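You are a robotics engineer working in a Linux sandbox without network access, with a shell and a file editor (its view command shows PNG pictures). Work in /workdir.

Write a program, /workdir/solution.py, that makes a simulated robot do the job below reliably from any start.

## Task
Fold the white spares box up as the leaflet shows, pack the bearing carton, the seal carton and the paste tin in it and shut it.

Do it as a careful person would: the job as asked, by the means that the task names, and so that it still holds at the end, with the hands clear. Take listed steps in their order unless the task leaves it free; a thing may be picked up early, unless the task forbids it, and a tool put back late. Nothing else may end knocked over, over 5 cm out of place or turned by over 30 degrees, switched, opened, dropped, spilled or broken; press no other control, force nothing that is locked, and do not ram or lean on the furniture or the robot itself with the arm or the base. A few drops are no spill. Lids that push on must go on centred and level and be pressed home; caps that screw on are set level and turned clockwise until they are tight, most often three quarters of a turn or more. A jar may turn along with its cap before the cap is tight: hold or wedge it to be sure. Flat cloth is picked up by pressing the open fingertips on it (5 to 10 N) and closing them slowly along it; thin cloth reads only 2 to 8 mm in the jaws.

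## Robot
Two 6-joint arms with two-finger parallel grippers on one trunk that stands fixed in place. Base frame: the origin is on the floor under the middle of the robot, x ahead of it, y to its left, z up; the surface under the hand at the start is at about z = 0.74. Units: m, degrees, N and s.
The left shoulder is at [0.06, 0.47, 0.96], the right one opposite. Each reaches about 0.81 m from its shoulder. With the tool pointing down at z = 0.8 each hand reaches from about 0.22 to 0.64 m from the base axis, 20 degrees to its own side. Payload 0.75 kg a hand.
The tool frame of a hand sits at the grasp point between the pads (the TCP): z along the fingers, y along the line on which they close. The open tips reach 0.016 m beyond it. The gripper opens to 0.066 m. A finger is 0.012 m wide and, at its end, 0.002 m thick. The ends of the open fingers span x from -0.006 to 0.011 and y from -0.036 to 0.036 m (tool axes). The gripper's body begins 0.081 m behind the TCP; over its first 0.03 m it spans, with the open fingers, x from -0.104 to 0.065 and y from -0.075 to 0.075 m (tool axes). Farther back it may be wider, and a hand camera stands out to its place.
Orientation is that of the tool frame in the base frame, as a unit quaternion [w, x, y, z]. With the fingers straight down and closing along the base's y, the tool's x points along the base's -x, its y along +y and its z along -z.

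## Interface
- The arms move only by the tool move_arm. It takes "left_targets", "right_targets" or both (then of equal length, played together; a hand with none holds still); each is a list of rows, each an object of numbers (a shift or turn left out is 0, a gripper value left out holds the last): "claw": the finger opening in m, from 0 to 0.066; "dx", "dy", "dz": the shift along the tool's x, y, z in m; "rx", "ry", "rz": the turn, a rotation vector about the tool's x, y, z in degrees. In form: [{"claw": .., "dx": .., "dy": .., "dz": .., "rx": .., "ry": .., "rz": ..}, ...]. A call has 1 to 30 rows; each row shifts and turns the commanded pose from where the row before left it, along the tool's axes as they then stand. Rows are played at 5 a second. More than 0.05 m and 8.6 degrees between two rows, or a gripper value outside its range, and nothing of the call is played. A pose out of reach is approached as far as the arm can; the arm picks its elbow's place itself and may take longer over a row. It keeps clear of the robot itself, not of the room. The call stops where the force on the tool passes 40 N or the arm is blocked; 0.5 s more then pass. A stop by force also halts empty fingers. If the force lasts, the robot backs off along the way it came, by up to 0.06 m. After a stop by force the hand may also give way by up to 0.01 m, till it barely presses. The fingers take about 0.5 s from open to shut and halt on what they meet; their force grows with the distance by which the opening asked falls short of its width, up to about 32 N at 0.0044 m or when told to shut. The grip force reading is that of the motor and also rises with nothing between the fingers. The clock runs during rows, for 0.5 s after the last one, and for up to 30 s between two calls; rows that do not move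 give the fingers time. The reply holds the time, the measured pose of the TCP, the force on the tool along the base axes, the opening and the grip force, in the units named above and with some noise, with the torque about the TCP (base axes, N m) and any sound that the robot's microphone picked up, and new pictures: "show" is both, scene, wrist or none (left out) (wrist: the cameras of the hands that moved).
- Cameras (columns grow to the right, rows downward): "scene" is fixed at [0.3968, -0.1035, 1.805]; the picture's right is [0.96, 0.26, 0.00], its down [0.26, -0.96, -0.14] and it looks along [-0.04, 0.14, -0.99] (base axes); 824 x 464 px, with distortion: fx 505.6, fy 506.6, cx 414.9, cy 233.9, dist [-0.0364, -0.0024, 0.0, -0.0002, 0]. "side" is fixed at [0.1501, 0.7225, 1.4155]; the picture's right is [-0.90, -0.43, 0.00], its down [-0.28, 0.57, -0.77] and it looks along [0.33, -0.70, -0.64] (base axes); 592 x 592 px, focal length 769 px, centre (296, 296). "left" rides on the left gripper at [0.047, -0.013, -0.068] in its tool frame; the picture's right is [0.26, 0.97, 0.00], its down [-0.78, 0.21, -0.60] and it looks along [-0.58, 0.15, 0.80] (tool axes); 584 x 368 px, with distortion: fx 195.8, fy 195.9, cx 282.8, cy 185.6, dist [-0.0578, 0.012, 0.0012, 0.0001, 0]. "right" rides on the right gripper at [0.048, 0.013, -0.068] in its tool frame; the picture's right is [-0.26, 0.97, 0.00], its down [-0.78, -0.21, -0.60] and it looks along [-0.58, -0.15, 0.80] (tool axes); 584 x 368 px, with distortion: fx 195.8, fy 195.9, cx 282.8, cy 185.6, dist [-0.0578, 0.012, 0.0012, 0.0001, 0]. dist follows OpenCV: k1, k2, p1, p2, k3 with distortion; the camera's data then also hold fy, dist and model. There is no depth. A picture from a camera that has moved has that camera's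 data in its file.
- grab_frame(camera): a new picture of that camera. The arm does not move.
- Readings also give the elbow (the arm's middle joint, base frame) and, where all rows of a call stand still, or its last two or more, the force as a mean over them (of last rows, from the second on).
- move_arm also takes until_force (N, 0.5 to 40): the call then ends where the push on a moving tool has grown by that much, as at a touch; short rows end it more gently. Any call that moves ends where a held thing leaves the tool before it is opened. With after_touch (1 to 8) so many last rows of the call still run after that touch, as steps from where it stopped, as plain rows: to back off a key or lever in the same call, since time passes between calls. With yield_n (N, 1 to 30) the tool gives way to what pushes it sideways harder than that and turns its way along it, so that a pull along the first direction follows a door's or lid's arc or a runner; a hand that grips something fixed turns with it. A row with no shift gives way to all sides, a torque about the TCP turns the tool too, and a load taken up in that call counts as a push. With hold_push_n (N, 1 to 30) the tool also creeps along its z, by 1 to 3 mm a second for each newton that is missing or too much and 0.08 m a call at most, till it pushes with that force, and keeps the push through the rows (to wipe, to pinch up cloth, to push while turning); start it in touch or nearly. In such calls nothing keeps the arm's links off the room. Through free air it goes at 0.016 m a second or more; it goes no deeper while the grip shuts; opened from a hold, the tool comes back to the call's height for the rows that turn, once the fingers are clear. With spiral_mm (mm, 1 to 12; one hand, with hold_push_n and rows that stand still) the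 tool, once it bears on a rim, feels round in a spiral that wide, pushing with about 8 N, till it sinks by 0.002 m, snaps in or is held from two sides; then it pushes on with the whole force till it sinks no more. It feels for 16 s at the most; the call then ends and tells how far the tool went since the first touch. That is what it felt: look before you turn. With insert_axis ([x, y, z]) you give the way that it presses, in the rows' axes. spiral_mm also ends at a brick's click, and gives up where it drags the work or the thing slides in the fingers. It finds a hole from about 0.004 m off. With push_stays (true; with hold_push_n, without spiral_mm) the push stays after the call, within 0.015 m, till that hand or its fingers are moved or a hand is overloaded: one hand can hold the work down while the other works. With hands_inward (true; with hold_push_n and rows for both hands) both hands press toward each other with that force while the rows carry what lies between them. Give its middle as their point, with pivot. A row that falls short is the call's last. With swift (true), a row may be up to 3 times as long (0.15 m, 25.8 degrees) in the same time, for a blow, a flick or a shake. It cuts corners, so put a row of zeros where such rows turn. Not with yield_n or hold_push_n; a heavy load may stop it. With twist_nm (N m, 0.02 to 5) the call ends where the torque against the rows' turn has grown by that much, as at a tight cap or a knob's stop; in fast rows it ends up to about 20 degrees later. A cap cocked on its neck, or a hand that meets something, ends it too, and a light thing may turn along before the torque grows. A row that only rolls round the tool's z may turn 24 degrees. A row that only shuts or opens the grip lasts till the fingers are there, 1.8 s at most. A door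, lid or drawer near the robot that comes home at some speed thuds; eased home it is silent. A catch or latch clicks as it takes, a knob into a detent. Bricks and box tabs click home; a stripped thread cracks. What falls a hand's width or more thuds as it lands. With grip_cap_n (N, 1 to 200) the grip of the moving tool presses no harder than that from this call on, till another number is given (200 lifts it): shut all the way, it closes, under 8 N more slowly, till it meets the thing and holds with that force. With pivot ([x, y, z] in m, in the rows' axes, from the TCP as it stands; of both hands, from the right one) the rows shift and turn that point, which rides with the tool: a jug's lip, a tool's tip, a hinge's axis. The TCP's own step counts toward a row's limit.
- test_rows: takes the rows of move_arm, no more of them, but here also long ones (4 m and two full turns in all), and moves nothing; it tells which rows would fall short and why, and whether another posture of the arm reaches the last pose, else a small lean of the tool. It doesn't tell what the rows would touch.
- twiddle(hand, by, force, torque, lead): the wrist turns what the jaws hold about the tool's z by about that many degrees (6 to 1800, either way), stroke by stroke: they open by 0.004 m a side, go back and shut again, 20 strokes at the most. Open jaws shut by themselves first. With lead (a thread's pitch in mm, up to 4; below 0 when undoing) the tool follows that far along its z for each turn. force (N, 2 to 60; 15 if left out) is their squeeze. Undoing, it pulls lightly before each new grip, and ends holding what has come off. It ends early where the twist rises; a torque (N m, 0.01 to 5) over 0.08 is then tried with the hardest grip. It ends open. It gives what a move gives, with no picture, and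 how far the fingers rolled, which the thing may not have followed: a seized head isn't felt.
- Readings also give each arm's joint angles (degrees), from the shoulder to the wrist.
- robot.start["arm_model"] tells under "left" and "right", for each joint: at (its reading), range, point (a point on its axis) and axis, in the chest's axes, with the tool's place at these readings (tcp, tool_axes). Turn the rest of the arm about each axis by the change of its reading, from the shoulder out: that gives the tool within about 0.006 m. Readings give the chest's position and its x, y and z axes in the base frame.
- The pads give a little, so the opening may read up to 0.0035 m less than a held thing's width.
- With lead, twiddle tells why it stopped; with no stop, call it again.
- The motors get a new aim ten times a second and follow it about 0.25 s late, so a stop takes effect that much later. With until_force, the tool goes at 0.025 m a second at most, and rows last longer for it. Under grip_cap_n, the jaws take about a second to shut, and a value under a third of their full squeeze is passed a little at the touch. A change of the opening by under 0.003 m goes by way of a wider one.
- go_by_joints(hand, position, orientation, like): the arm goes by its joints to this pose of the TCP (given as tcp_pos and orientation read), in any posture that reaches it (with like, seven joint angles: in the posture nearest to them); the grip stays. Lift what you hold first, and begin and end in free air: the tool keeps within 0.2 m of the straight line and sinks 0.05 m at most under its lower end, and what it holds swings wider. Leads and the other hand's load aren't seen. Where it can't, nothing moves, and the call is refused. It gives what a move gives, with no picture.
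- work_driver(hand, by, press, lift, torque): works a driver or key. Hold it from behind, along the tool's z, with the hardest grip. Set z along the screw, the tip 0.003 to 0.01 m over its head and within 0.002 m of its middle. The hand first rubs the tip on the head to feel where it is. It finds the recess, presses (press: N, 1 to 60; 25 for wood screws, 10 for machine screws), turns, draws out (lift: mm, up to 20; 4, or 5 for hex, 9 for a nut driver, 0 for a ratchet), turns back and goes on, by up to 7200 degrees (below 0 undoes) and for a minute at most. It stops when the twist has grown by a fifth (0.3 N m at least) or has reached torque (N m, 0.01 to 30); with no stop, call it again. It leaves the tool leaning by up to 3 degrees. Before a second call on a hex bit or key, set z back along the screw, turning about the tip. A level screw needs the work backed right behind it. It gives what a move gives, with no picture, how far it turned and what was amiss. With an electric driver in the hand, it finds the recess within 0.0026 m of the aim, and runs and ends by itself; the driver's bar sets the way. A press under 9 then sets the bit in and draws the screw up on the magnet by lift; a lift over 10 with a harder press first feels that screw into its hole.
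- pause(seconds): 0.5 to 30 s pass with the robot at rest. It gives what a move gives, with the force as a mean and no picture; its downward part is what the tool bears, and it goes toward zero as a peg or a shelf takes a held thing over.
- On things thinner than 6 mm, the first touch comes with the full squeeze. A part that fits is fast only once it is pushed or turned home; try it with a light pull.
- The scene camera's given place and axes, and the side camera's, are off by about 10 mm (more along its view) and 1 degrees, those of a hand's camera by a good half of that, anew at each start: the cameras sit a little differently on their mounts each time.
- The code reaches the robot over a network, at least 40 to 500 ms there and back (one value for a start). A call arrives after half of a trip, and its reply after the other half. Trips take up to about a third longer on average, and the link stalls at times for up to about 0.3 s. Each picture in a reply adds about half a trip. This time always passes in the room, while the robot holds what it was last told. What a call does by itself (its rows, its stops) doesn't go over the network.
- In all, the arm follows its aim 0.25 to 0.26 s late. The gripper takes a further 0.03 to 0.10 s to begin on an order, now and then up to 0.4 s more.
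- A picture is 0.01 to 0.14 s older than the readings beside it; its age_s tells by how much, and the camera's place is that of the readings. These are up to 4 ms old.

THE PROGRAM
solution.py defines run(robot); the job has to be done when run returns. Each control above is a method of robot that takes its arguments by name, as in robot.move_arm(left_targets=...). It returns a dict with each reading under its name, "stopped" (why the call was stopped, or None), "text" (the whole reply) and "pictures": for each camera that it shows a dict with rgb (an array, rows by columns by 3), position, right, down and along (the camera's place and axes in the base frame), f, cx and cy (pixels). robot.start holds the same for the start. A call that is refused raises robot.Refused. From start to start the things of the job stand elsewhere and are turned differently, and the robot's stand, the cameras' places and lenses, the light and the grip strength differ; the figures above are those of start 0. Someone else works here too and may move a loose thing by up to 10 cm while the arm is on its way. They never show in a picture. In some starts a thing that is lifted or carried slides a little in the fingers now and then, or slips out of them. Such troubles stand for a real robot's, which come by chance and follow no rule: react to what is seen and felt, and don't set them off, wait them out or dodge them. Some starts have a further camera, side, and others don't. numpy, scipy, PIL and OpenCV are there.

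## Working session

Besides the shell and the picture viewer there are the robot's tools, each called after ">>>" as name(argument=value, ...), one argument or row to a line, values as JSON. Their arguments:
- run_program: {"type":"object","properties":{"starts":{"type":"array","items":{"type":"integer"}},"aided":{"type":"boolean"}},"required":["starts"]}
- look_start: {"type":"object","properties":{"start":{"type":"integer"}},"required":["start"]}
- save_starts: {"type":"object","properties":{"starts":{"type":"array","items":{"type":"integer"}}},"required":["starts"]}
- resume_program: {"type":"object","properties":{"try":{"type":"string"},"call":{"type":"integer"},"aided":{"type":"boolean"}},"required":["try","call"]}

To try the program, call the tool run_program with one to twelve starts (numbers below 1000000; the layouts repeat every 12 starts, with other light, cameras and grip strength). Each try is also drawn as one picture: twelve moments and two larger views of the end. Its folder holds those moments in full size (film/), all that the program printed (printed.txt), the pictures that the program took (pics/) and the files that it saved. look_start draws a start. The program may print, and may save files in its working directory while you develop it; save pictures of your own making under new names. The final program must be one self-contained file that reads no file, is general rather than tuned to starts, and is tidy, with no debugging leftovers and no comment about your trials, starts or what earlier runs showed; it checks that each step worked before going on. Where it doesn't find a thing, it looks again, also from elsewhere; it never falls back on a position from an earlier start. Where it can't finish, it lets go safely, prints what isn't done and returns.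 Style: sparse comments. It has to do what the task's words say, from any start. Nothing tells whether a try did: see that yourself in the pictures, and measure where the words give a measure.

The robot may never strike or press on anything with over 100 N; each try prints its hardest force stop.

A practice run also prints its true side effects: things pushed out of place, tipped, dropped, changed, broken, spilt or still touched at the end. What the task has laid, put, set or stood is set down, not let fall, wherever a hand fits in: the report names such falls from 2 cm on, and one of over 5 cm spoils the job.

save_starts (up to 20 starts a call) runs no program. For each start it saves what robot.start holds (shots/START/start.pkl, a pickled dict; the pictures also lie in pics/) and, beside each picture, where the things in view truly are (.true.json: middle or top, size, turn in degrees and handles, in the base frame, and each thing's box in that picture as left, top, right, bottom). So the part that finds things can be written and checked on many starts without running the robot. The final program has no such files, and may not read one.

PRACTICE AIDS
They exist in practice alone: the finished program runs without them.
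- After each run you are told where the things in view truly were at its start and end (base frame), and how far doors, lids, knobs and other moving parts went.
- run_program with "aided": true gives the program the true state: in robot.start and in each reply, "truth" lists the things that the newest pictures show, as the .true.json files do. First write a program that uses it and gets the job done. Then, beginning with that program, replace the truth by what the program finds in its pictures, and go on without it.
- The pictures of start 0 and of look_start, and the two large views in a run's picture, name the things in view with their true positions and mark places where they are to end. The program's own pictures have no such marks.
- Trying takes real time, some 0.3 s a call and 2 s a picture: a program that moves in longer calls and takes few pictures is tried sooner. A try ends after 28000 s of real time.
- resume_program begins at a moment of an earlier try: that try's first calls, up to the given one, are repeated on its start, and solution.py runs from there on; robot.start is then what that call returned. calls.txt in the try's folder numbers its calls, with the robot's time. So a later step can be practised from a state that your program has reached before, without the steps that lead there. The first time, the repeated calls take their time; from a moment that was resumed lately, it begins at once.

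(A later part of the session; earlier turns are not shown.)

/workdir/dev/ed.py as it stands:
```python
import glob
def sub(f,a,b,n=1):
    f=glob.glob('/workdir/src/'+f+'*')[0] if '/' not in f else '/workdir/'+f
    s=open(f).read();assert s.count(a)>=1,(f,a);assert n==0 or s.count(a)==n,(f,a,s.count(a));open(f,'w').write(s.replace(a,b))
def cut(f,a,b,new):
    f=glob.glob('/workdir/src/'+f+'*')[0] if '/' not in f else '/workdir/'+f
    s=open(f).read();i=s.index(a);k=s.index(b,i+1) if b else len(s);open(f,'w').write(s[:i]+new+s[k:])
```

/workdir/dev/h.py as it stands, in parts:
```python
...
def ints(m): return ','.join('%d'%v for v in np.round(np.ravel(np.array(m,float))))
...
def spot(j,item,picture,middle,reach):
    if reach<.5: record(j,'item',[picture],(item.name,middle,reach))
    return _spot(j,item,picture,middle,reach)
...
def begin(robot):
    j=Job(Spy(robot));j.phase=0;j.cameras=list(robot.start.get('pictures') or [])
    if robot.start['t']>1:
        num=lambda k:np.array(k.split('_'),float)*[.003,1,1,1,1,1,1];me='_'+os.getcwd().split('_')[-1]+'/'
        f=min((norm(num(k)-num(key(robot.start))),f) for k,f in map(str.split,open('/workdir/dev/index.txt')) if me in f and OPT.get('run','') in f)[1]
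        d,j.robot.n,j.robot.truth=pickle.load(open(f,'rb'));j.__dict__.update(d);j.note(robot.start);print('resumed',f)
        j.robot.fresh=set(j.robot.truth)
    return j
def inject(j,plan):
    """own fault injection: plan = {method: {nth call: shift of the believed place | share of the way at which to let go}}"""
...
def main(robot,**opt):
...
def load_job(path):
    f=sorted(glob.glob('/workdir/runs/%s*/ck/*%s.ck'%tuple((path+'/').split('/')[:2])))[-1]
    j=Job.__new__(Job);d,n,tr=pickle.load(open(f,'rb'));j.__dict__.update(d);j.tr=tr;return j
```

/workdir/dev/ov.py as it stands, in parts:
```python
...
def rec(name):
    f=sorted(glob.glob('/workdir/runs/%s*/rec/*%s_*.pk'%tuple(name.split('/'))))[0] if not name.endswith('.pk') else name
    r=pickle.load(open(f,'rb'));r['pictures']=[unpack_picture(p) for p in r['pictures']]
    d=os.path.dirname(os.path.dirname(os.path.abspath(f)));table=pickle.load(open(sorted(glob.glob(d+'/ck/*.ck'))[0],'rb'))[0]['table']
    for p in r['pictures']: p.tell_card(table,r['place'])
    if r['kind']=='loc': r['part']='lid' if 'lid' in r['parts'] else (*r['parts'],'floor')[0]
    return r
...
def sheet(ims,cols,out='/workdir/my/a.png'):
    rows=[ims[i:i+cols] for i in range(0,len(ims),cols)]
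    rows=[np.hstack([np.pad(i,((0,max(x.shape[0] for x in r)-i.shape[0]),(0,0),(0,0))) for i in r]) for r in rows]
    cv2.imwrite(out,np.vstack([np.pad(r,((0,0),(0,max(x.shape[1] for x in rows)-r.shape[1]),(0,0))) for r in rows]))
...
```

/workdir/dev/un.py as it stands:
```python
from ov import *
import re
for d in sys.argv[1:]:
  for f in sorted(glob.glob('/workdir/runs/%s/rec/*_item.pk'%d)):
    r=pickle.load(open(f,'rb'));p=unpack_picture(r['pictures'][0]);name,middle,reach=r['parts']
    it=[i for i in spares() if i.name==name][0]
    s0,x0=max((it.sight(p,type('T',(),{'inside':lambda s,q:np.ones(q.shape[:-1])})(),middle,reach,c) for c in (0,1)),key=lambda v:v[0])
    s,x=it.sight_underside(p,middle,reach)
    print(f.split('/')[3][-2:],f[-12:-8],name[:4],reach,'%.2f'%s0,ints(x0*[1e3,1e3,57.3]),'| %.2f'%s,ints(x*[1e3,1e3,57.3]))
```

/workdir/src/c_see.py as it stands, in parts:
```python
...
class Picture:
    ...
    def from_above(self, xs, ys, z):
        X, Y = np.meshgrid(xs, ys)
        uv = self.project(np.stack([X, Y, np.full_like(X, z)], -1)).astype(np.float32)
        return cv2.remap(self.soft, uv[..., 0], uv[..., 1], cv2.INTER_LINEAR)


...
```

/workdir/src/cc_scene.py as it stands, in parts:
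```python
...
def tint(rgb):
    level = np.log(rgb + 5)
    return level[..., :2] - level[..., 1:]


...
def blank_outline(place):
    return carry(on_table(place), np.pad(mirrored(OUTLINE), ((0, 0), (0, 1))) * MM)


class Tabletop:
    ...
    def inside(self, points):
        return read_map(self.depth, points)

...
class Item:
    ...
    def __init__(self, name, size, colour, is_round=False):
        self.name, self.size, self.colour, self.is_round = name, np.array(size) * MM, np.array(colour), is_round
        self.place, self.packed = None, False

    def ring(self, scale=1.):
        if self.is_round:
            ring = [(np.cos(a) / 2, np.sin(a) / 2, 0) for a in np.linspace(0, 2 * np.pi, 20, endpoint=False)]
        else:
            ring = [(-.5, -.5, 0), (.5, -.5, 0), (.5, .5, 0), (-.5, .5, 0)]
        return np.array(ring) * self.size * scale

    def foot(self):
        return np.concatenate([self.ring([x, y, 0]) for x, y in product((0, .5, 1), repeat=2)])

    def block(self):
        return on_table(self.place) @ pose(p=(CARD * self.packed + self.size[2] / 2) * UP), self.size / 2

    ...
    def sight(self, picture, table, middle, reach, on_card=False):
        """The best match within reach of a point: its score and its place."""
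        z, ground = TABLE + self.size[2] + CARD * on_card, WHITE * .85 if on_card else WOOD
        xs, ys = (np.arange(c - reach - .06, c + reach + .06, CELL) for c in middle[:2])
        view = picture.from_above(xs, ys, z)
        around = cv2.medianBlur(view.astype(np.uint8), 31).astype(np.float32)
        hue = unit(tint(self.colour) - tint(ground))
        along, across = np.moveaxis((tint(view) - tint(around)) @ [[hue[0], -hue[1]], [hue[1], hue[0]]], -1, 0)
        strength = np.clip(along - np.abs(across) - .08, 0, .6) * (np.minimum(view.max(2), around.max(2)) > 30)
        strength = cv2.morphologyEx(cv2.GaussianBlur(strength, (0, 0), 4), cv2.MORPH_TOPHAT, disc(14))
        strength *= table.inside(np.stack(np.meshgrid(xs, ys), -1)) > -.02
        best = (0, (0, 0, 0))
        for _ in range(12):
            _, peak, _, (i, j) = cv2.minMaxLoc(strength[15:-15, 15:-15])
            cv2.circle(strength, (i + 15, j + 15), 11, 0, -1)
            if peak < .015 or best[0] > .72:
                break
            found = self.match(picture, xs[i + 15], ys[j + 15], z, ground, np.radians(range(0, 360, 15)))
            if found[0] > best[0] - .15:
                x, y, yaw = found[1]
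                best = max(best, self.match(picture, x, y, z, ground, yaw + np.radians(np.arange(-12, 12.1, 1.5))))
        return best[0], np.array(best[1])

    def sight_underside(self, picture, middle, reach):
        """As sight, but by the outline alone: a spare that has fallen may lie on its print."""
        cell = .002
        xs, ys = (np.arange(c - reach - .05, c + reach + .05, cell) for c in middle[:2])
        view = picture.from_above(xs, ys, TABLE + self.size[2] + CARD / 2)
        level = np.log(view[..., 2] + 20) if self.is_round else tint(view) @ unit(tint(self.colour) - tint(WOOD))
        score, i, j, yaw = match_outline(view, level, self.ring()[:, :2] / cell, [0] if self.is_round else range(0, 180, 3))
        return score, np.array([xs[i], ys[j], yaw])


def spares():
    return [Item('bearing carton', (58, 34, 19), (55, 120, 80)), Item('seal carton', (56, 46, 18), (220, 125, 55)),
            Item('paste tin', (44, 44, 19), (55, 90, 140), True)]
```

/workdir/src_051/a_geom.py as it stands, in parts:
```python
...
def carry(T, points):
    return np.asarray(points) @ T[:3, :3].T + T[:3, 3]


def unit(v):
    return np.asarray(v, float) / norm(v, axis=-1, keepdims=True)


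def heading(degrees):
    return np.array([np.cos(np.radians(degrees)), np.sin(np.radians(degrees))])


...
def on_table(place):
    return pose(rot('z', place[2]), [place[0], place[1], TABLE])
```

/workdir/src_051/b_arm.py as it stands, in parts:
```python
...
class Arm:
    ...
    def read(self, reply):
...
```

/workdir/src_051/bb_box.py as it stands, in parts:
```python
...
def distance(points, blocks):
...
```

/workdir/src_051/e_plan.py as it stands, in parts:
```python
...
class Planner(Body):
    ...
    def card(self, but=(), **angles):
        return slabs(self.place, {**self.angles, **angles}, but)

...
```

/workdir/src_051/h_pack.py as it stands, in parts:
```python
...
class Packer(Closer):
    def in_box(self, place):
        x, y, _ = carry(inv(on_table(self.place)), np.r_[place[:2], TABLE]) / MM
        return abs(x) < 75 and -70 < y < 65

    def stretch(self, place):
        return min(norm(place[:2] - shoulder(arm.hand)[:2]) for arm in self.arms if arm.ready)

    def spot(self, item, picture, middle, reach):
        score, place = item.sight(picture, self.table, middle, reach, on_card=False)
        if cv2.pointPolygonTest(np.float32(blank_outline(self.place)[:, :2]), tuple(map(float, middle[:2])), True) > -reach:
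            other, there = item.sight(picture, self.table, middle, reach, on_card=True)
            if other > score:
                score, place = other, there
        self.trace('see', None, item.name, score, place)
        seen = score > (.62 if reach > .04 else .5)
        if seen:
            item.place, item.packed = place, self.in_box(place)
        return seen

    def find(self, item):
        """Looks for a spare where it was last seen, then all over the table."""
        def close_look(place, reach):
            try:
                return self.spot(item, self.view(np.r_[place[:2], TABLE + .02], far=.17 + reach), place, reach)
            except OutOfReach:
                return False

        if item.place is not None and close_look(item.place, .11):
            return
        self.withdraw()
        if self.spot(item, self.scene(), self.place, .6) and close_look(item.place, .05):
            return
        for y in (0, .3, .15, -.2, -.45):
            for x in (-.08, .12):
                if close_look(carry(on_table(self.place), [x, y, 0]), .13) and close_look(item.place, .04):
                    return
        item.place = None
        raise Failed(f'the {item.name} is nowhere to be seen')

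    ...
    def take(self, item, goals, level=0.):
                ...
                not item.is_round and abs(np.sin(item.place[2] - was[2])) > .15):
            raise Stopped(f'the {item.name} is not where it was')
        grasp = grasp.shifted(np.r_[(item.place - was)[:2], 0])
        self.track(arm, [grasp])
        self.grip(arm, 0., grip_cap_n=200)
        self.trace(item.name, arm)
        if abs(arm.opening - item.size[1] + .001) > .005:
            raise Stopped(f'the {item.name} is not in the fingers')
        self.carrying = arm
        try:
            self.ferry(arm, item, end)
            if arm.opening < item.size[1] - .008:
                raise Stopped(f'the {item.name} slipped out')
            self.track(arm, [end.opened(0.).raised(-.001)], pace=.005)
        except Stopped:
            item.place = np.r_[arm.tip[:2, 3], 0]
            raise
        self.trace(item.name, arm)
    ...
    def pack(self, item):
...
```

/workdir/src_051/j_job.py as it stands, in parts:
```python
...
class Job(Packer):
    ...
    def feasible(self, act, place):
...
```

```bash
cd /workdir; cp src_051/c_see.py src/; dev/py - <<'EOF'
from ed import *
cut('cc_','    def sight_underside(','def spares','''    def sight_underside(self, picture, middle, reach):
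        """As sight, but for a plain face with a sharp edge all round: a spare that has fallen may lie on its print."""
        def shifted(points):
            return np.array([level[30 + j:j - 30, 30 + i:i - 30] for i, j in np.int32(np.round(points[:, :2] / cell))])

        cell, best = .0015, (-1,)
        xs, ys = (np.arange(c - reach - 30 * cell, c + reach + 30 * cell, cell) for c in middle[:2])
        view = picture.from_above(xs, ys, TABLE + self.size[2] + CARD / 2)
        level = np.log(view[..., 2] + 20) if self.is_round else tint(view) @ unit(tint(self.colour) - tint(WOOD))
        for yaw in [0.] if self.is_round else np.radians(range(0, 180, 4)):
            rim = self.ring() @ rot('z', yaw).T
            rim = np.linspace(rim, np.roll(rim, 1, 0), 2 + 20 // len(rim))[1:-1].reshape(-1, 3)
            edge = np.clip((shifted(rim - .003 * unit(rim)) - shifted(rim + .002 * unit(rim))) / .1, -1, 1).mean(0)
            face = shifted(np.r_[.25 * rim[::4], .5 * rim[::2], .8 * rim])
            _, score, _, (i, j) = cv2.minMaxLoc(cv2.blur(edge - 2 * face.std(0), (3, 3)) * (view.max(2) > 50)[30:-30, 30:-30])
            best = max(best, (score, xs[i + 30], ys[j + 30], yaw))
        return best[0], np.array(best[1:])


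''')
EOF
dev/py dev/un.py '051_start7[2-7]' | awk '{printf "%s %s %s %s %s %s %s;  ", $1,$2,$4,$5,$7,$8,$9; if (NR%3==0) print ""}'
echo; grep -ho 'paste tin 0\.[0-9]*' runs/0{48,49,50,51}*/log.txt | awk '{print substr($3,1,3)}' | sort | uniq -c | tr '\n' ' '
```

```text
72 0953 0.11 0.93 | 0.52 336,239,0;  72 0957 0.03 0.94 | 0.31 336,267,0;  72 0974 0.11 0.82 | 0.54 368,109,0;  
72 0978 0.03 0.61 | 0.28 368,110,0;  72 0991 0.11 0.93 | 0.52 302,269,0;  72 1000 0.11 0.94 | 0.54 303,269,0;  
72 1004 0.03 0.93 | 0.32 332,239,0;  72 1023 0.11 0.22 | 0.98 358,26,0;  72 1031 0.13 0.34 | 0.86 359,25,0;  
72 1034 0.13 0.31 | 0.56 644,125,0;  72 1039 0.13 0.28 | 0.31 396,401,0;  72 1042 0.13 0.45 | 0.33 408,330,0;  
72 1045 0.13 0.22 | 0.64 355,28,0;  72 1048 0.13 0.27 | 0.51 646,131,0;  72 1053 0.13 0.05 | 0.40 374,-84,0;  
72 1056 0.13 0.29 | 0.51 490,-84,0;  72 1059 0.13 0.19 | 0.33 383,-561,0;  72 1062 0.13 0.00 | 0.34 583,-565,0;  
73 0948 0.11 0.93 | 0.48 627,230,0;  73 0952 0.03 0.90 | 0.50 627,229,0;  73 0972 0.11 0.02 | 0.99 448,51,0;  
73 0980 0.13 0.29 | 0.91 449,51,0;  73 0983 0.13 0.05 | 0.98 449,50,0;  73 0986 0.13 0.29 | 0.45 246,375,0;  
73 0989 0.13 0.41 | 0.52 436,438,0;  73 0992 0.13 0.30 | 0.65 211,47,0;  73 0995 0.13 0.37 | 0.99 449,51,0;  
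73 1000 0.13 0.24 | 0.34 470,-195,0;  73 1003 0.13 0.00 | 0.29 433,-185,0;  73 1006 0.13 0.06 | 0.41 222,-554,0;  
73 1009 0.13 0.00 | 0.36 602,-340,0;  74 0902 0.11 0.94 | 0.57 194,255,0;  74 0906 0.03 0.86 | 0.50 287,214,0;  
74 0925 0.11 0.23 | 0.85 273,40,0;  74 0933 0.13 0.30 | 0.91 274,39,0;  74 0936 0.13 0.24 | 0.58 427,-102,0;  
74 0942 0.13 0.25 | 0.35 202,297,0;  74 0945 0.13 0.56 | 0.39 646,234,0;  74 0948 0.13 0.22 | 0.35 442,147,0;  
74 0951 0.13 0.51 | 0.29 422,131,0;  74 0956 0.13 0.10 | 0.36 367,-77,0;  74 0959 0.13 0.09 | 0.40 645,-316,0;  
74 0962 0.13 0.00 | 0.36 353,-577,0;  74 0965 0.13 0.00 | 0.36 624,-544,0;  75 0400 0.11 0.93 | 0.35 396,172,88;  
75 0404 0.03 0.84 | 0.09 460,175,164;  75 0416 0.11 0.93 | 0.35 396,174,88;  75 0816 0.11 0.92 | 0.57 320,279,0;  
75 0820 0.03 0.94 | 0.22 321,276,0;  75 0838 0.11 0.17 | 0.85 385,16,0;  75 0846 0.13 0.21 | 0.76 384,15,0;  
75 0849 0.13 0.30 | 0.48 535,-123,0;  75 0854 0.13 0.53 | 0.41 232,378,0;  75 0857 0.13 0.35 | 0.34 516,259,0;  
75 0860 0.13 0.56 | 0.36 219,54,0;  75 0863 0.13 0.47 | 0.35 518,251,0;  75 0868 0.13 0.24 | 0.43 366,-89,0;  
75 0871 0.13 0.29 | 0.44 647,-121,0;  75 0874 0.13 0.47 | 0.44 460,-581,0;  75 0877 0.13 0.39 | 0.47 459,-590,0;  
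77 0897 0.11 0.93 | 0.47 500,264,0;  77 0901 0.03 0.56 | 0.06 469,276,0;  77 0919 0.11 0.03 | 0.31 404,138,0;  
77 0927 0.13 0.25 | 0.52 201,-84,0;  77 0930 0.13 0.33 | 0.46 655,109,0;  77 0933 0.13 0.21 | 0.50 241,319,0;  
77 0936 0.13 0.49 | 0.34 406,370,0;  77 0939 0.13 0.22 | 0.50 289,94,0;  77 0942 0.13 0.47 | 0.45 651,124,0;  
77 0947 0.13 0.12 | 0.44 243,-83,0;  77 0950 0.13 0.45 | 0.45 468,-73,0;  77 0953 0.13 0.42 | 0.39 467,-552,0;  
77 0956 0.13 0.36 | 0.36 421,-350,0;  
     11 0.0       6 0.1      17 0.2       9 0.3      13 0.4       8 0.5       2 0.6       3 0.7      50 0.8     113 0.9 
```

```bash
cd /workdir; grep -o '^[0-9]* \(paste tin\|seal carton\|bearing carton\) 0\.[0-6][0-9] [^;]*' runs/0{48,49,50}*/log.txt | sed 's/runs.//;s/.log.txt//' | head -70
```

```text
048_start17:851 paste tin 0.53 499,270,0 err -2,-1,0
048_start17:905 bearing carton 0.69 323,292,212 err 1,-1,2
048_start19:1079 paste tin 0.68 528,246,0 err 2,-3,0
048_start21:974 seal carton 0.64 475,275,5 err -1,-4,0
048_start21:1002 bearing carton 0.67 338,409,5 err -3,-3,0
048_start23:44 bearing carton 0.00 0,0,0 err -513,-14,-28
048_start23:53 bearing carton 0.67 513,11,207 err 0,-3,-1
050_start63:11 seal carton 0.50 330,493,182
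050_start63:11 seal carton 0.50 316,493,179
050_start63:11 seal carton 0.50 330,493,182
050_start63:95 seal carton 0.50 322,478,182 err -148,278,6
050_start63:95 seal carton 0.50 323,478,179 err -146,278,4
050_start63:95 seal carton 0.50 322,478,179 err -148,278,4
050_start63:98 seal carton 0.50 308,478,179 err -161,278,4
050_start63:101 seal carton 0.36 297,-105,78 err -172,-306,83
050_start63:104 seal carton 0.00 0,0,0 err -470,-200,5
050_start66:940 paste tin 0.54 418,-35,0 err 1,-3,0
050_start66:945 paste tin 0.42 552,224,0 err 135,256,0
```

```bash
cd /workdir; dev/py - <<'EOF'
from ov import *
ims=[rec(n)['pictures'][0].rgb[...,::-1] for n in ('048_start17/0851','051_start77/0901','050_start66/0940','048_start21/0974')]
f=sorted(glob.glob('/workdir/runs/050_start63/pics/*_scene.png'));print(f[:8])
ims.append(cv2.imread([x for x in f if '095' in x][0]))
sheet(ims,2)
EOF
sed -n 1,25p runs/050_start63/log.txt | cut -c1-200
```

```text
['/workdir/runs/050_start63/pics/000_scene.png', '/workdir/runs/050_start63/pics/005_scene.png', '/workdir/runs/050_start63/pics/009_scene.png', '/workdir/runs/050_start63/pics/012_scene.png', '/workdir/runs/050_start63/pics/056_scene.png', '/workdir/runs/050_start63/pics/100_scene.png', '/workdir/runs/050_start63/pics/101_scene.png', '/workdir/runs/050_start63/pics/1025_scene.png']

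## survey t=0 
11 bearing carton 0.91 571,282,117; 
11 seal carton 0.50 330,493,182; 
11 seal carton 0.50 316,493,179; 
11 seal carton 0.50 330,493,182; 
11 paste tin 0.94 333,290,0; l 7 0.91 0,0,0; r 7 0.91 0,0,0; 
95 bearing carton 0.91 563,267,117 err -2,0,-1; 
95 seal carton 0.50 322,478,182 err -148,278,6; 
95 seal carton 0.50 323,478,179 err -146,278,4; 
95 seal carton 0.50 322,478,179 err -148,278,4; 
95 paste tin 0.94 325,275,0 err -2,-2,0; 
98 seal carton 0.50 308,478,179 err -161,278,4; 
101 seal carton 0.36 297,-105,78 err -172,-306,83; 
104 seal carton 0.00 0,0,0 err -470,-200,5; 
109 seal carton 0.93 467,200,174 err -3,-1,-1; 
112 seal carton 0.92 468,200,174 err -2,-1,-1; (ck 113) 
## fold_sides t=189 
113 side- R 30,0,1 8 33,55,42: 0 o56 e-2,-1,0 F24 | 10 o56 e-2,-1,0 F26 | 19 o56 e-1,0,0 F27 | 29 o55 e-1,1,0 F29 | 10 o50 e1,1,-1 F27 | => 445,-65,-17  0.90/84 (ck 137) 
137 side- R 60,0,1 13 47,53,71: 10 o61 e-5,0,1 F24 | 23 o57 e-3,0,0 F26 | 37 o56 e-2,1,-1 F26 | 52 o54 e0,2,0 F26 | 66 o52 e0,4,1 F31 | 
   [148] stopped in row 2 (right hand): the held thing left the tool
=> 455,-68,-17 Sn30 0.90/47 (ck 160) 
160 side- L -60,10,1 0 0,-60,22,60,-45: 32 o66 e0,-1,0 F16 | 56 o66 e2,-2,0 F17 | 77 o66 e3,-2,-1 F18 | 101 o55 e4,-2,-1 F20 | 123 o39 e5,-1,-1 F19 | 140 o24 e5,2,1 F18 | 151 o18 e4,1,6 F31 | => 455,-
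188 slide L 0,0,-1 405,-35,3:  o2 e-1,0,-1 F13 | => 403,-34,3  0.80/72 (ck 204) 
204 side+ R -60,10,1 8 33,55,42: 0 o55 e0,-1,0 F24 | 9 o55 e-3,-2,-1 F25 | 18 o54 e-4,-2,-1 F24 | 28 o54 e-4,-3,-1 F24 | 11 o49 e-6,-2,-2 F21 | => 397,-37,3  0.80/98   !!TRUE 0,0,0 Ebn-28 (ck 226) Traceback (most recent call last):
  File "<stdin>", line 4, in <module>
IndexError: list index out of range
```

View /workdir/my/a.png

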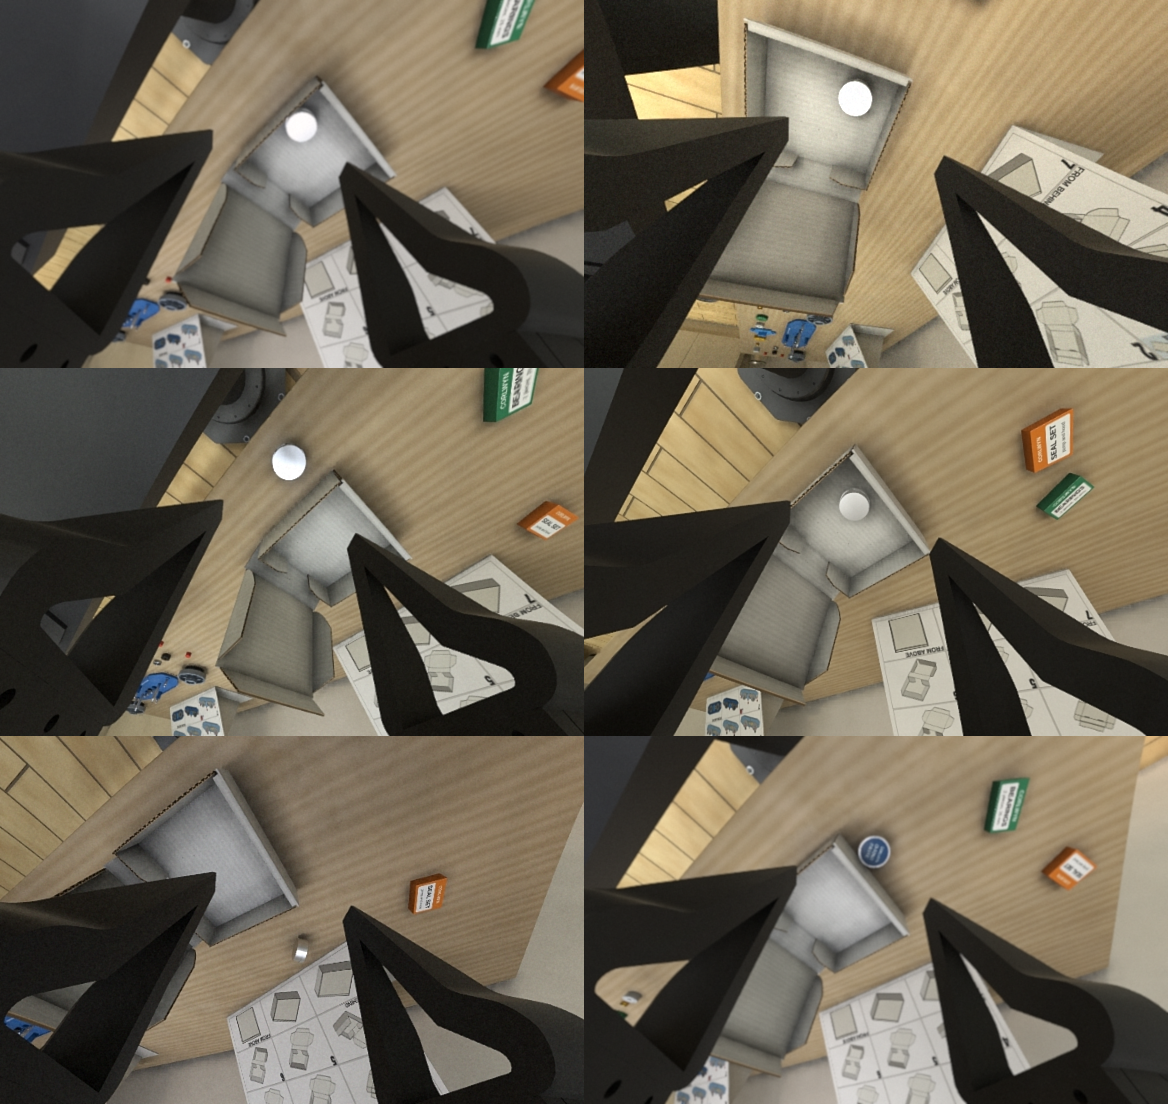

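```bash
cd /workdir; dev/py - <<'EOF'
from ov import *
ims=[rec(n)['pictures'][0].rgb[...,::-1] for n in ('048_start17/0851','051_start77/0901','050_start66/0940','048_start21/0974')]
ims.append(cv2.imread('/workdir/runs/050_start63/pics/012_scene.png'))
sheet(ims,2)
EOF
```

```text
(no output)
```

View /workdir/my/a.png

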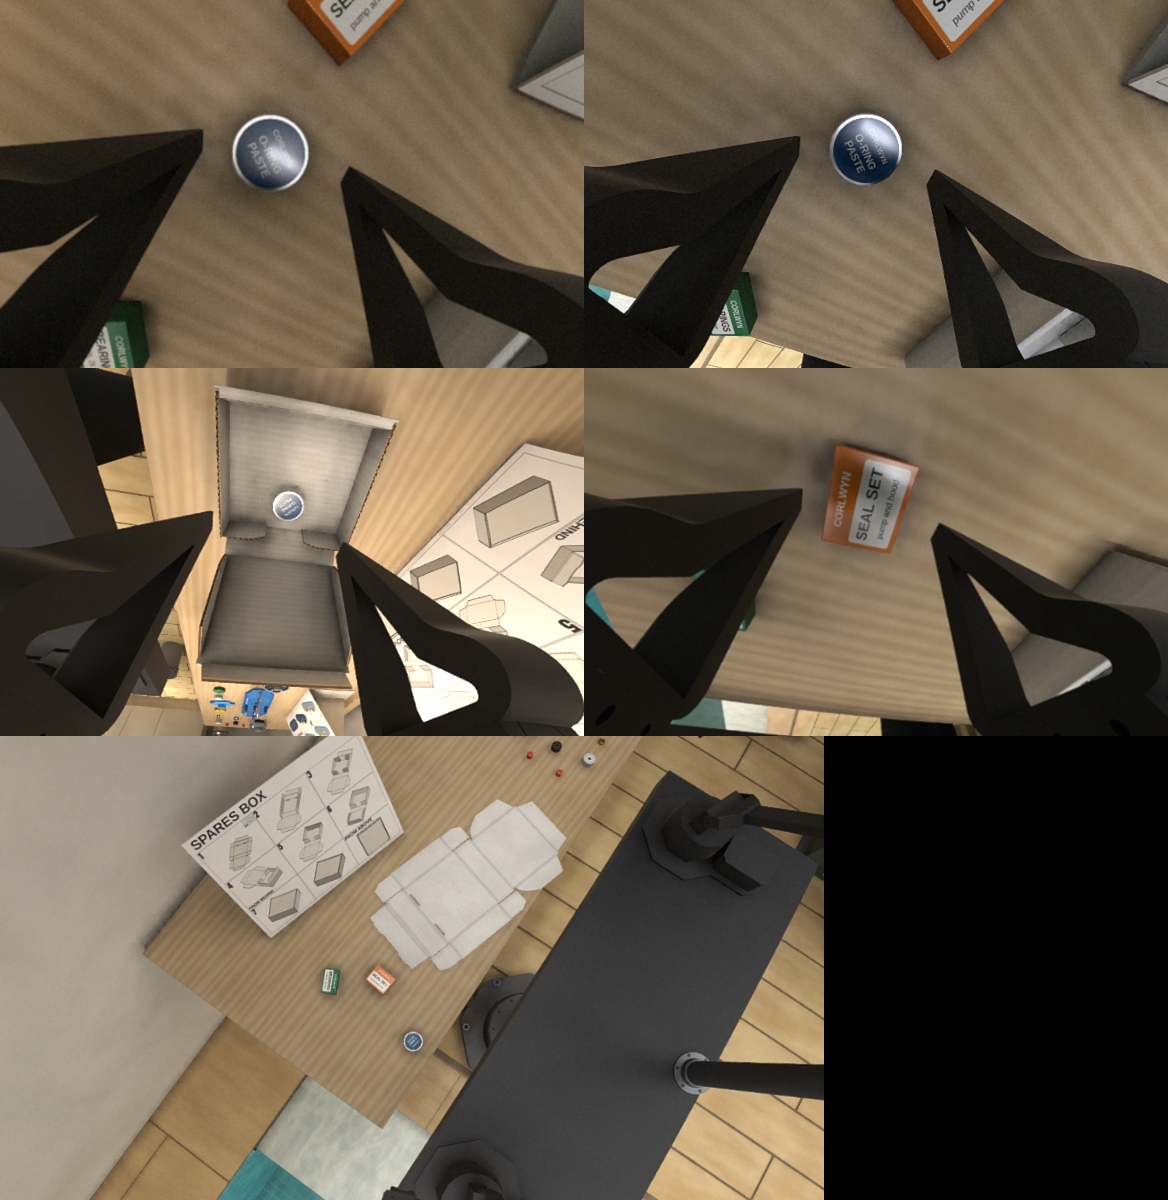

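```bash
cd /workdir; cat > dev/sc.py <<'EOF'
"""items in the first scene picture of runs"""
from ov import *
out=[]
for d in sorted(sum((glob.glob('/workdir/runs/%s_*'%r) for r in sys.argv[1:]),[])):
    try: j=load_job(os.path.basename(d)+'/'+os.path.basename(sorted(glob.glob(d+'/ck/*.ck'))[0])[:4])
    except IndexError: continue
    import json
    f=[x for x in (d+'/pics/012_scene.png',d+'/pics/004_scene.png',d+'/pics/003_scene.png') if os.path.exists(x)]
    if not f: continue
    from cal4 import pic
    p=pic(f[0]);p.pose=j.scene_pose;s=os.path.basename(d)[-2:]+':'
    for it,old in zip(spares(),j.items):
        n=[0];m=it.match
        def cnt(*a): n[0]+=len(a[-1])==24;return m(*a)
        it.match=cnt
        sc,x=it.sight(p,j.table,j.place,.6);s+=' %.2f#%d%s'%(sc,n[0],'' if norm((x-old.place)[:2])<.01 else '!')
    out.append(s)
print(' | '.join(out))
EOF
dev/py dev/sc.py 048 049 050 051
dev/py - <<'EOF'
from ed import *
sub('cc_','np.clip(along - np.abs(across) - .08, 0, .6)','np.clip(along - .4 * np.abs(across) - .08, 0, .6)')
EOF
dev/py dev/sc.py 048 049 050 051
```

```text
12: 0.82#1 0.93#1 0.94#1 | 13: 0.85#2 0.93#1 0.90#1 | 14: 0.91#1 0.92#1 0.93#1 | 15: 0.92#1 0.93#1 0.94#1 | 16: 0.83#1 0.90#1 0.90#1 | 17: 0.80#1 0.92#1 0.92#1 | 18: 0.91#1 0.91#1 0.95#1 | 19: 0.86#1 0.88#1 0.93#1 | 20: 0.90#1 0.94#1 0.95#1 | 21: 0.89#1 0.93#1 0.91#1 | 22: 0.90#1 0.93#5 0.93#1 | 23: 0.86#1 0.82#4 0.90#1 | 20: 0.91#1 0.94#1 0.95#1 | 25: 0.86#1 0.92#1 0.91#1 | 32: 0.88#1 0.93#2 0.93#1 | 35: 0.85#1 0.92#1 0.92#1 | 61: 0.88#1 0.94#1 0.92#1 | 62: 0.91#1 0.94#1 0.84#1 | 63: 0.91#1 0.50#6! 0.94#1 | 64: 0.86#1 0.94#1 0.94#1 | 65: 0.90#1 0.94#1 0.92#1 | 66: 0.91#1 0.94#3 0.94#1 | 68: 0.89#1 0.94#1 0.93#1 | 69: 0.89#1 0.94#1 0.90#1 | 71: 0.89#2 0.92#1 0.91#1 | 72: 0.88#1 0.92#1 0.95#1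 | 73: 0.86#1 0.92#1 0.90#1 | 77: 0.88#1 0.93#1 0.94#1
12: 0.82#1 0.93#1 0.94#1 | 13: 0.85#2 0.93#1 0.90#1 | 14: 0.91#1 0.92#1 0.93#1 | 15: 0.92#1 0.93#1 0.94#1 | 16: 0.83#1 0.90#1 0.90#1 | 17: 0.80#1 0.92#1 0.92#1 | 18: 0.91#1 0.91#1 0.95#1 | 19: 0.86#1 0.89#1 0.93#1 | 20: 0.90#1 0.94#1 0.95#1 | 21: 0.89#1 0.93#1 0.91#1 | 22: 0.89#1 0.94#8 0.93#1 | 23: 0.86#1 0.82#3 0.90#1 | 20: 0.90#1 0.94#1 0.95#1 | 25: 0.86#1 0.92#1 0.91#1 | 32: 0.88#1 0.93#2 0.93#1 | 35: 0.85#2 0.92#1 0.92#1 | 61: 0.89#1 0.94#1 0.92#1 | 62: 0.90#1 0.94#1 0.84#1 | 63: 0.91#1 0.83#7 0.94#1 | 64: 0.86#1 0.94#1 0.94#1 | 65: 0.90#1 0.94#1 0.92#1 | 66: 0.91#1 0.94#3 0.94#1 | 68: 0.90#1 0.94#1 0.93#1 | 69: 0.89#1 0.94#1 0.90#1 | 71: 0.89#2 0.92#1 0.91#1 | 72: 0.88#1 0.92#1 0.95#1 | 73: 0.86#1 0.92#1 0.90#1 | 77: 0.88#1 0.93#1 0.94#1
```

```bash
cd /workdir; dev/py - <<'EOF'
from ed import *
sub('cc_','for _ in range(12):','for _ in range(20):')
sub('cc_','self.place, self.packed = None, False','self.place, self.packed, self.carried = None, False, False')
cut('h_p','    def spot(self','    def find(self','''    def spot(self, item, picture, middle, reach):
        def convincing(least):
            expected = item.place is not None and norm((place - item.place)[:2]) < .008
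            return score > least - .2 * expected

        score, place = item.sight(picture, self.table, middle, reach, on_card=False)
        if cv2.pointPolygonTest(np.float32(blank_outline(self.place)[:, :2]), tuple(map(float, middle[:2])), True) > -reach:
            other, there = item.sight(picture, self.table, middle, reach, on_card=True)
            if other > score:
                score, place = other, there
        self.trace('see', None, item.name, score, place)
        seen = convincing(.62 if reach > .04 else .55)
        if not seen and item.carried and reach < .2:
            score, place = item.sight_underside(picture, middle, reach)
            self.trace('see', None, item.name, -score, place)
            seen = convincing(.75)
        if seen:
            item.place, item.packed = place, self.in_box(place)
        return seen

''')
sub('h_p','        self.carrying = arm\n','        self.carrying, item.carried = arm, True\n')
sub('dev/h.py','        j.robot.fresh=set(j.robot.truth)\n','        j.robot.fresh=set(j.robot.truth)\n        for i in j.items: i.__dict__.setdefault("carried",False)\n')
EOF
grep -n -B2 -A8 '## pack_all' runs/051_start74/log.txt | cut -c1-220 | tail -14; grep -B1 '## pack_all' runs/051_start73/log.txt | grep -o 'ck [0-9]*'
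cat > solution.py <<'EOF'
import sys; sys.path.insert(0,'/workdir/dev')
import h
def run(robot): h.main(robot,cheat=False,full=False,faults={
 73:dict(ferry={1:.72,2:.62,3:.6,4:.55}),
 74:dict(ferry={1:.62,3:.6,4:.65,5:.6})})
EOF
```

```text
54-820 lid R 1,46,1 0,-10,22,0,-45: L63 o2 e0,1,0 F20 | => 414,-6,2  0.57/174 (ck 844) 
55-844 lid R 0,0,-1 0,5,22,-30,90: L64 Wf91 K57 o0 e1,-4,-2 F10 | B7 L71 o0 e2,1,-3 F4 | B10 o0 e4,-1,0 F13 | B23 L59 o0 e2,-3,-1 F21 | B57 L39 o0 e4,3,12 F14 | B77 o0 e4,4,14 F1 | B90 L30 o0 e4,6,16 F4 | => 415,-3,2 B43
56:## pack_all t=1837 
57-902 paste tin 0.94 284,217,0 err -2,1,0; 
58-902 paste tin L 284,217,0 416,-38,122 24: 
59-906 paste tin 0.86 286,214,0 err 0,-2,0;  o42 e0,-1,-1 F8 | 
60-!INJECT drop 307,29,816
61-
62-915 TROUBLE the paste tin is not packed (injected) 0.00 ; => 415,-3,2  0.69/291 (ck 922) 
63-925 paste tin 0.23 272,41,0 err -1,0,0; 
64-930 paste tin 0.46 634,274,0 err 361,233,0; 
ck 939
ck 945
```

```bash
cd /workdir; grep -B1 '## pack_all' runs/051_start74/log.txt | grep -o 'ck [0-9]*'
```

```text
ck 893
ck 899
```

>>> resume_program(
  try="051_start73",
  call=945,
  aided=true,
)

```text
start 73: the program ran to its end; ended at 1864 s after 73 calls; force stops 1, the hardest at 40 N; side effects: spares paste was dropped, not set down; paste tin was let fall 5 cm into its place; picture: runs/052_start73/film.png
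truly, at the start (base frame, m): white spares box middle [0.471, -0.048, 0.741], turned 180.0 degrees; bearing carton middle [0.398, 0.26, 0.749], turned -40.0 degrees; white spares box inside top [0.471, -0.05, 0.743], turned 180.0 degrees; seal carton middle [0.528, 0.232, 0.749], turned -94.0 degrees; paste tin middle [0.629, 0.236, 0.749], turned 45.0 degrees; white spares box right side middle [0.359, -0.047, 0.741], turned to 0.0 degrees (shut 90.0, open 0.0); white spares box right back ear middle [0.358, -0.154, 0.741], turned to 0.0 degrees (shut 90.0, open 0.0); white spares box right front ear middle [0.36, 0.06, 0.741], turned to -0.0 degrees (shut 90.0, open 0.0); white spares box back wall middle [0.47, -0.155, 0.741], turned to -0.0 degrees (shut 90.0, open 0.0); white spares box right lid wing middle [0.368, -0.26, 0.741], turned to 0.0 degrees (shut 90.0, open 0.0); white spares box inner wall middle [0.472, 0.116, 0.741], turned to -0.0 degrees (shut 90.0, open 0.0); white spares box front wall middle [0.472, 0.059, 0.741], turned to -0.0 degrees (shut 90.0, open 0.0); white spares box wall top middle [0.472, 0.088, 0.741], turned to -0.0 degrees (shut 90.0, open 0.0); white spares box lid middle [0.469, -0.257, 0.741], turned to 0.0 degrees (shut 90.0, open 0.0); white spares box left side middle [0.583, -0.049, 0.741], turned to 0.0 degrees (shut 90.0, open 0.0); white spares box left back ear middle [0.582, -0.156, 0.741], turned to 0.0 degrees (shut 90.0, open 0.0)
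truly, at the end (base frame, m): white spares box middle [0.418, 0.017, 0.741], turned -178.0 degrees; bearing carton middle [0.398, 0.26, 0.749], turned -40.0 degrees; white spares box inside top [0.418, 0.015, 0.743], turned -178.0 degrees; seal carton middle [0.528, 0.232, 0.749], turned -94.0 degrees; paste tin middle [0.482, 0.063, 0.765], turned 73.0 degrees; push cap middle [0.4, -0.555, 0.746], turned -90.0 degrees; bumper roller middle [0.355, -0.63, 0.749], turned -90.0 degrees; push cap middle [0.49, -0.555, 0.746], turned -90.0 degrees; axle nut middle [0.445, -0.615, 0.747], turned -90.0 degrees; white spares box lid flap middle [0.424, -0.115, 0.939], turned to 60.3 degrees (shut 90.0, open 0.0); white spares box lid middle [0.424, -0.117, 0.851], turned to 37.4 degrees (shut 90.0, open 0.0); white spares box right lid wing middle [0.342, -0.102, 0.858], turned to 91.7 degrees (shut 90.0, open 0.0); axle spacer middle [0.355, -0.705, 0.744], turned -90.0 degrees; sealed bearing middle [0.445, -0.69, 0.744], turned -90.0 degrees; drive wheel middle [0.56, -0.65, 0.761], turned -90.0 degrees; white spares box left lid wing middle [0.504, -0.095, 0.858], turned to 91.3 degrees (shut 90.0, open 0.0)
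truly, parts that move: white spares box right side turns from 90 (shut) to 0 (open) degrees: 0 at the start, 0 to 161.5 on the way, 89.2 at the end; white spares box right back ear turns from 90 (shut) to 0 (open) degrees: 0 at the start, -78.9 to 165.3 on the way, 89.9 at the end; white spares box right front ear turns from 90 (shut) to 0 (open) degrees: -0 at the start, -78.9 to 165.3 on the way, 89.6 at the end; white spares box back wall turns from 90 (shut) to 0 (open) degrees: -0 at the start, -1.4 to 87.2 on the way, 41.7 at the end; white spares box right lid wing turns from 90 (shut) to 0 (open) degrees: 0 at the start, 0 to 167 on the way, 91.7 at the end; white spares box inner wall turns from 90 (shut) to 0 (open) degrees: -0 at the start, -0 to 110 on the way, 89.1 at the end; white spares box front wall turns from 90 (shut) to 0 (open) degrees: -0 at the start, -4.7 to 90.6 on the way, 89.4 at the end; white spares box wall top turns from 90 (shut) to 0 (open) degrees: -0 at the start, -0.5 to 90.6 on the way, 90.1 at the end
FAILED pack_all: the paste tin is nowhere to be seen n=1018 t=1863 real=70 cpu=15 Sn89 Sf89 Efn90 Eff90 Ebn90 Ebf89 F89 T90 I89 B42 L37 Wn92 Wf91 K60
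```

>>> resume_program(
  try="051_start74",
  call=899,
  aided=true,
)

```text
start 74: the program ran to its end; ended at 2189 s after 187 calls; force stops 0; side effects: spares seals was dropped, not set down; seal carton was let fall 6 cm into its place; picture: runs/053_start74/film.png
truly, at the start (base frame, m): white spares box middle [0.374, -0.029, 0.741], turned -174.0 degrees; bearing carton middle [0.389, 0.273, 0.749], turned 165.0 degrees; white spares box inside top [0.374, -0.031, 0.743], turned -174.0 degrees; seal carton middle [0.638, 0.282, 0.749], turned 22.0 degrees; paste tin middle [0.286, 0.217, 0.749], turned -175.0 degrees; white spares box right side middle [0.262, -0.04, 0.741], turned to 0.0 degrees (shut 90.0, open 0.0); white spares box back wall middle [0.385, -0.136, 0.741], turned to -0.0 degrees (shut 90.0, open 0.0); white spares box front wall middle [0.363, 0.077, 0.741], turned to -0.0 degrees (shut 90.0, open 0.0); white spares box right back ear middle [0.273, -0.147, 0.741], turned to 0.0 degrees (shut 90.0, open 0.0); white spares box left side middle [0.485, -0.018, 0.741], turned to 0.0 degrees (shut 90.0, open 0.0); white spares box wall top middle [0.36, 0.106, 0.741], turned to -0.0 degrees (shut 90.0, open 0.0); white spares box right front ear middle [0.252, 0.067, 0.741], turned to -0.0 degrees (shut 90.0, open 0.0); white spares box left back ear middle [0.496, -0.124, 0.741], turned to 0.0 degrees (shut 90.0, open 0.0); white spares box inner wall middle [0.358, 0.135, 0.741], turned to -0.0 degrees (shut 90.0, open 0.0); white spares box left front ear middle [0.475, 0.089, 0.741], turned to -0.0 degrees (shut 90.0, open 0.0); white spares box lid middle [0.395, -0.238, 0.741], turned to 0.0 degrees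 (shut 90.0, open 0.0)
truly, at the end (base frame, m): white spares box middle [0.416, -0.001, 0.741], turned -178.0 degrees; bearing carton middle [0.389, 0.273, 0.749], turned 165.0 degrees; white spares box inside top [0.416, -0.003, 0.743], turned -178.0 degrees; seal carton middle [0.488, 0.127, 0.749], turned 10.0 degrees; paste tin middle [0.418, -0.038, 0.752], turned -122.0 degrees; push cap middle [0.35, -0.555, 0.746], turned -90.0 degrees; push cap middle [0.44, -0.555, 0.746], turned -90.0 degrees; axle nut middle [0.395, -0.615, 0.747], turned -90.0 degrees; bumper roller middle [0.305, -0.63, 0.749], turned -90.0 degrees; white spares box lid flap middle [0.421, -0.131, 0.941], turned to 55.5 degrees (shut 90.0, open 0.0); white spares box lid middle [0.421, -0.134, 0.851], turned to 38.3 degrees (shut 90.0, open 0.0); white spares box right lid wing middle [0.339, -0.118, 0.858], turned to 90.8 degrees (shut 90.0, open 0.0); sealed bearing middle [0.395, -0.69, 0.744], turned -90.0 degrees; drive wheel middle [0.51, -0.65, 0.761], turned -90.0 degrees; axle spacer middle [0.305, -0.705, 0.744], turned -90.0 degrees; white spares box left lid wing middle [0.502, -0.112, 0.858], turned to 91.0 degrees (shut 90.0, open 0.0)
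truly, parts that move: white spares box right side turns from 90 (shut) to 0 (open) degrees: 0 at the start, 0 to 161.5 on the way, 89.6 at the end; white spares box back wall turns from 90 (shut) to 0 (open) degrees: -0 at the start, -1 to 89.5 on the way, 42 at the end; white spares box front wall turns from 90 (shut) to 0 (open) degrees: -0 at the start, -3.9 to 90.6 on the way, 89.4 at the end; white spares box right back ear turns from 90 (shut) to 0 (open) degrees: 0 at the start, -78.8 to 165.1 on the way, 90.3 at the end; white spares box left side turns from 90 (shut) to 0 (open) degrees: 0 at the start, 0 to 161.4 on the way, 90.8 at the end; white spares box wall top turns from 90 (shut) to 0 (open) degrees: -0 at the start, -0.5 to 90.5 on the way, 89.2 at the end; white spares box right front ear turns from 90 (shut) to 0 (open) degrees: -0 at the start, -78 to 165.9 on the way, 89.6 at the end; white spares box left back ear turns from 90 (shut) to 0 (open) degrees: 0 at the start, -78.7 to 165.9 on the way, 90.7 at the end
FAILED pack_all: the seal carton is not packed (no arm can take the seal carton there) n=1086 t=2188 real=209 cpu=42 Sn90 Sf91 Efn90 Eff90 Ebn90 Ebf91 F89 T89 I90 B42 L38 Wn91 Wf91 K56
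```

```bash
cd /workdir; cut -c1-170 runs/053_start74/log.txt | grep -v '^$' | head -90
```

```text
resumed /workdir/runs/051_start74/ck/0899.ck
## fold_lid t=0 
899 tuck R -45,30,1 36 40,30,124: 56 o56 e-2,0,-2 F13 | 56 o48 e-1,0,-2 F22 | 56 o42 e-1,0,-2 F27 | 56 o42 e-1,-1,-2 F29 | 56 o38 e-1,-1,-2 F35 | 56 o27 e-1,-1,-2 F32 | =
## pack_all t=1900 
930 paste tin 0.93 284,217,0 err -2,1,0; 
930 paste tin L 284,217,0 416,-38,122 24: 
934 paste tin 0.87 286,214,0 err 0,-2,0;  o42 e-2,1,-2 F3 | 
!INJECT drop 307,28,816
943 TROUBLE the paste tin is not packed (injected) 0.00 ; => 415,-3,2  0.68/288 (ck 950) 
953 paste tin 0.15 287,31,0 err -3,0,0; 
953 paste tin -0.98 289,31,0 err -1,0,0; 
953 paste tin L 289,31,0 288,250,0 0: 
957 paste tin 0.31 286,29,0 err -3,-2,0; 
957 paste tin -0.25 290,31,0 err 1,0,0; 
957 TROUBLE the paste tin is in the way (the paste tin is not where it was) 0.00 ; => 415,-4,2  0.68/288 (ck 964) 
967 paste tin 0.18 213,-81,0 err -77,-112,0; 
967 paste tin -0.98 288,32,0 err -1,1,0; 
967 paste tin R 288,32,0 416,-40,2 0: 
974 paste tin 0.29 291,28,0 err 2,-3,0; 
974 paste tin -0.65 290,30,0 err 0,-1,0;  o42 e-1,-2,0 F1 |  o42 e0,0,0 F14 | 
995 paste tin 0.08 339,71,0 err -78,111,0; 
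995 paste tin -0.91 418,-42,0 err 2,-2,0; => 415,-4,2  0.66/253 (ck 1002) 
1005 seal carton 0.93 636,279,23 err -2,0,0; 
1005 seal carton L 636,279,23 379,9,2 16: 
1009 seal carton 0.80 636,277,23 err -3,-2,0;  o44 e2,0,4 F4 | 
!INJECT drop 490,125,817
1019 TROUBLE the seal carton is not packed (injected) 0.00 ; => 415,-4,2  0.67/293 (ck 1026) 
1029 seal carton 0.87 488,125,9 err 0,0,-1; 
1032 seal carton 0.87 487,125,9 err -1,0,-1; 
1032 TROUBLE the seal carton is not packed (no arm can take the seal carton there) 0.00 ; => 415,-4,2  0.67/296 (ck 1038) 
1041 seal carton 0.87 488,126,9 err 0,1,-1; 
1044 seal carton 0.87 487,125,9 err -1,0,-1; 
1044 TROUBLE the seal carton is not packed (no arm can take the seal carton there) 0.00 ; => 415,-4,2  0.67/297 (ck 1050) 
1053 seal carton 0.87 488,125,9 err 0,0,-1; 
1056 seal carton 0.87 487,124,9 err -1,-1,-1; 
1056 TROUBLE the seal carton is not packed (no arm can take the seal carton there) 0.00 ; => 415,-4,2  0.67/286 (ck 1062) 
1065 seal carton 0.87 487,125,9 err -1,0,-1; 
1068 seal carton 0.87 487,125,9 err -1,0,-1; 
1068 TROUBLE the seal carton is not packed (no arm can take the seal carton there) 0.00 ; => 415,-4,2  0.67/296 (ck 1074) 
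1077 seal carton 0.87 487,124,9 err -1,-1,-1; 
1080 seal carton 0.87 487,125,9 err -1,0,-1; 
1080 TROUBLE the seal carton is not packed (no arm can take the seal carton there) 0.00 ; => 415,-4,2  0.67/286 (ck 1086) 
FAILED pack_all: the seal carton is not packed (no arm can take the seal carton there) n=1086 t=2188 real=209 cpu=42 Sn90 Sf91 Efn90 Eff90 Ebn90 Ebf91 F89 T89 I90 B42 L38
```

```bash
cd /workdir; cat > dev/mc.py <<'EOF'
"""can a spare be taken after a random shift?"""
from h import *
import re,copy
rng=np.random.default_rng(int(sys.argv[1]));Job.find=lambda j,i:None;n=bad=0
for d in sorted(glob.glob('/workdir/runs/050_*'))[int(sys.argv[1])%2::2]:
    log=open(d+'/log.txt').read();ck=int(re.findall(r'\(ck (\d+)\)',log[:log.index('## pack_all')])[-1])
    j0=load_job(os.path.basename(d)+'/%04d'%ck)
    for t in range(9):
        j=copy.deepcopy(j0);it=j.items[t%3];p0=it.place
        while 1:
            it.place=p0+np.r_[rng.uniform(.04,.1)*heading(rng.uniform(0,360)),rng.uniform(-.6,.6)]
            pts=carry(on_table(it.place),it.foot())+.01*UP
            g=[distance(pts,b).min() for b in (j.card(),j.table.boards,[i.block() for i in j.items if i is not it])]
            if min(g)>.012 and j.table.inside(pts).min()>0: break
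        n+=1;t0=time.time()
        if not j.feasible(lambda:j.pack(it),j.place): bad+=1;print(d[-2:],it.name[:4],ints(it.place*[1e3,1e3,57.3]),'stretch %.2f'%j.stretch(it.place),'gaps',ints(np.minimum(g,1)*1e3),'%.0fs'%(time.time()-t0),flush=True)
print(bad,'of',n)
EOF
(timeout 560 dev/py dev/mc.py 0 > /tmp/m0 2>&1 &  timeout 560 dev/py dev/mc.py 1 > /tmp/m1 2>&1; wait); cat /tmp/m0 /tmp/m1
```

```text
62 seal 674,241,-8 stretch 0.66 gaps 199,13,228 0s
68 bear 707,-273,223 stretch 0.68 gaps 200,113,407 0s
68 bear 726,-306,221 stretch 0.69 gaps 229,100,431 0s
3 of 54
0 of 54
```

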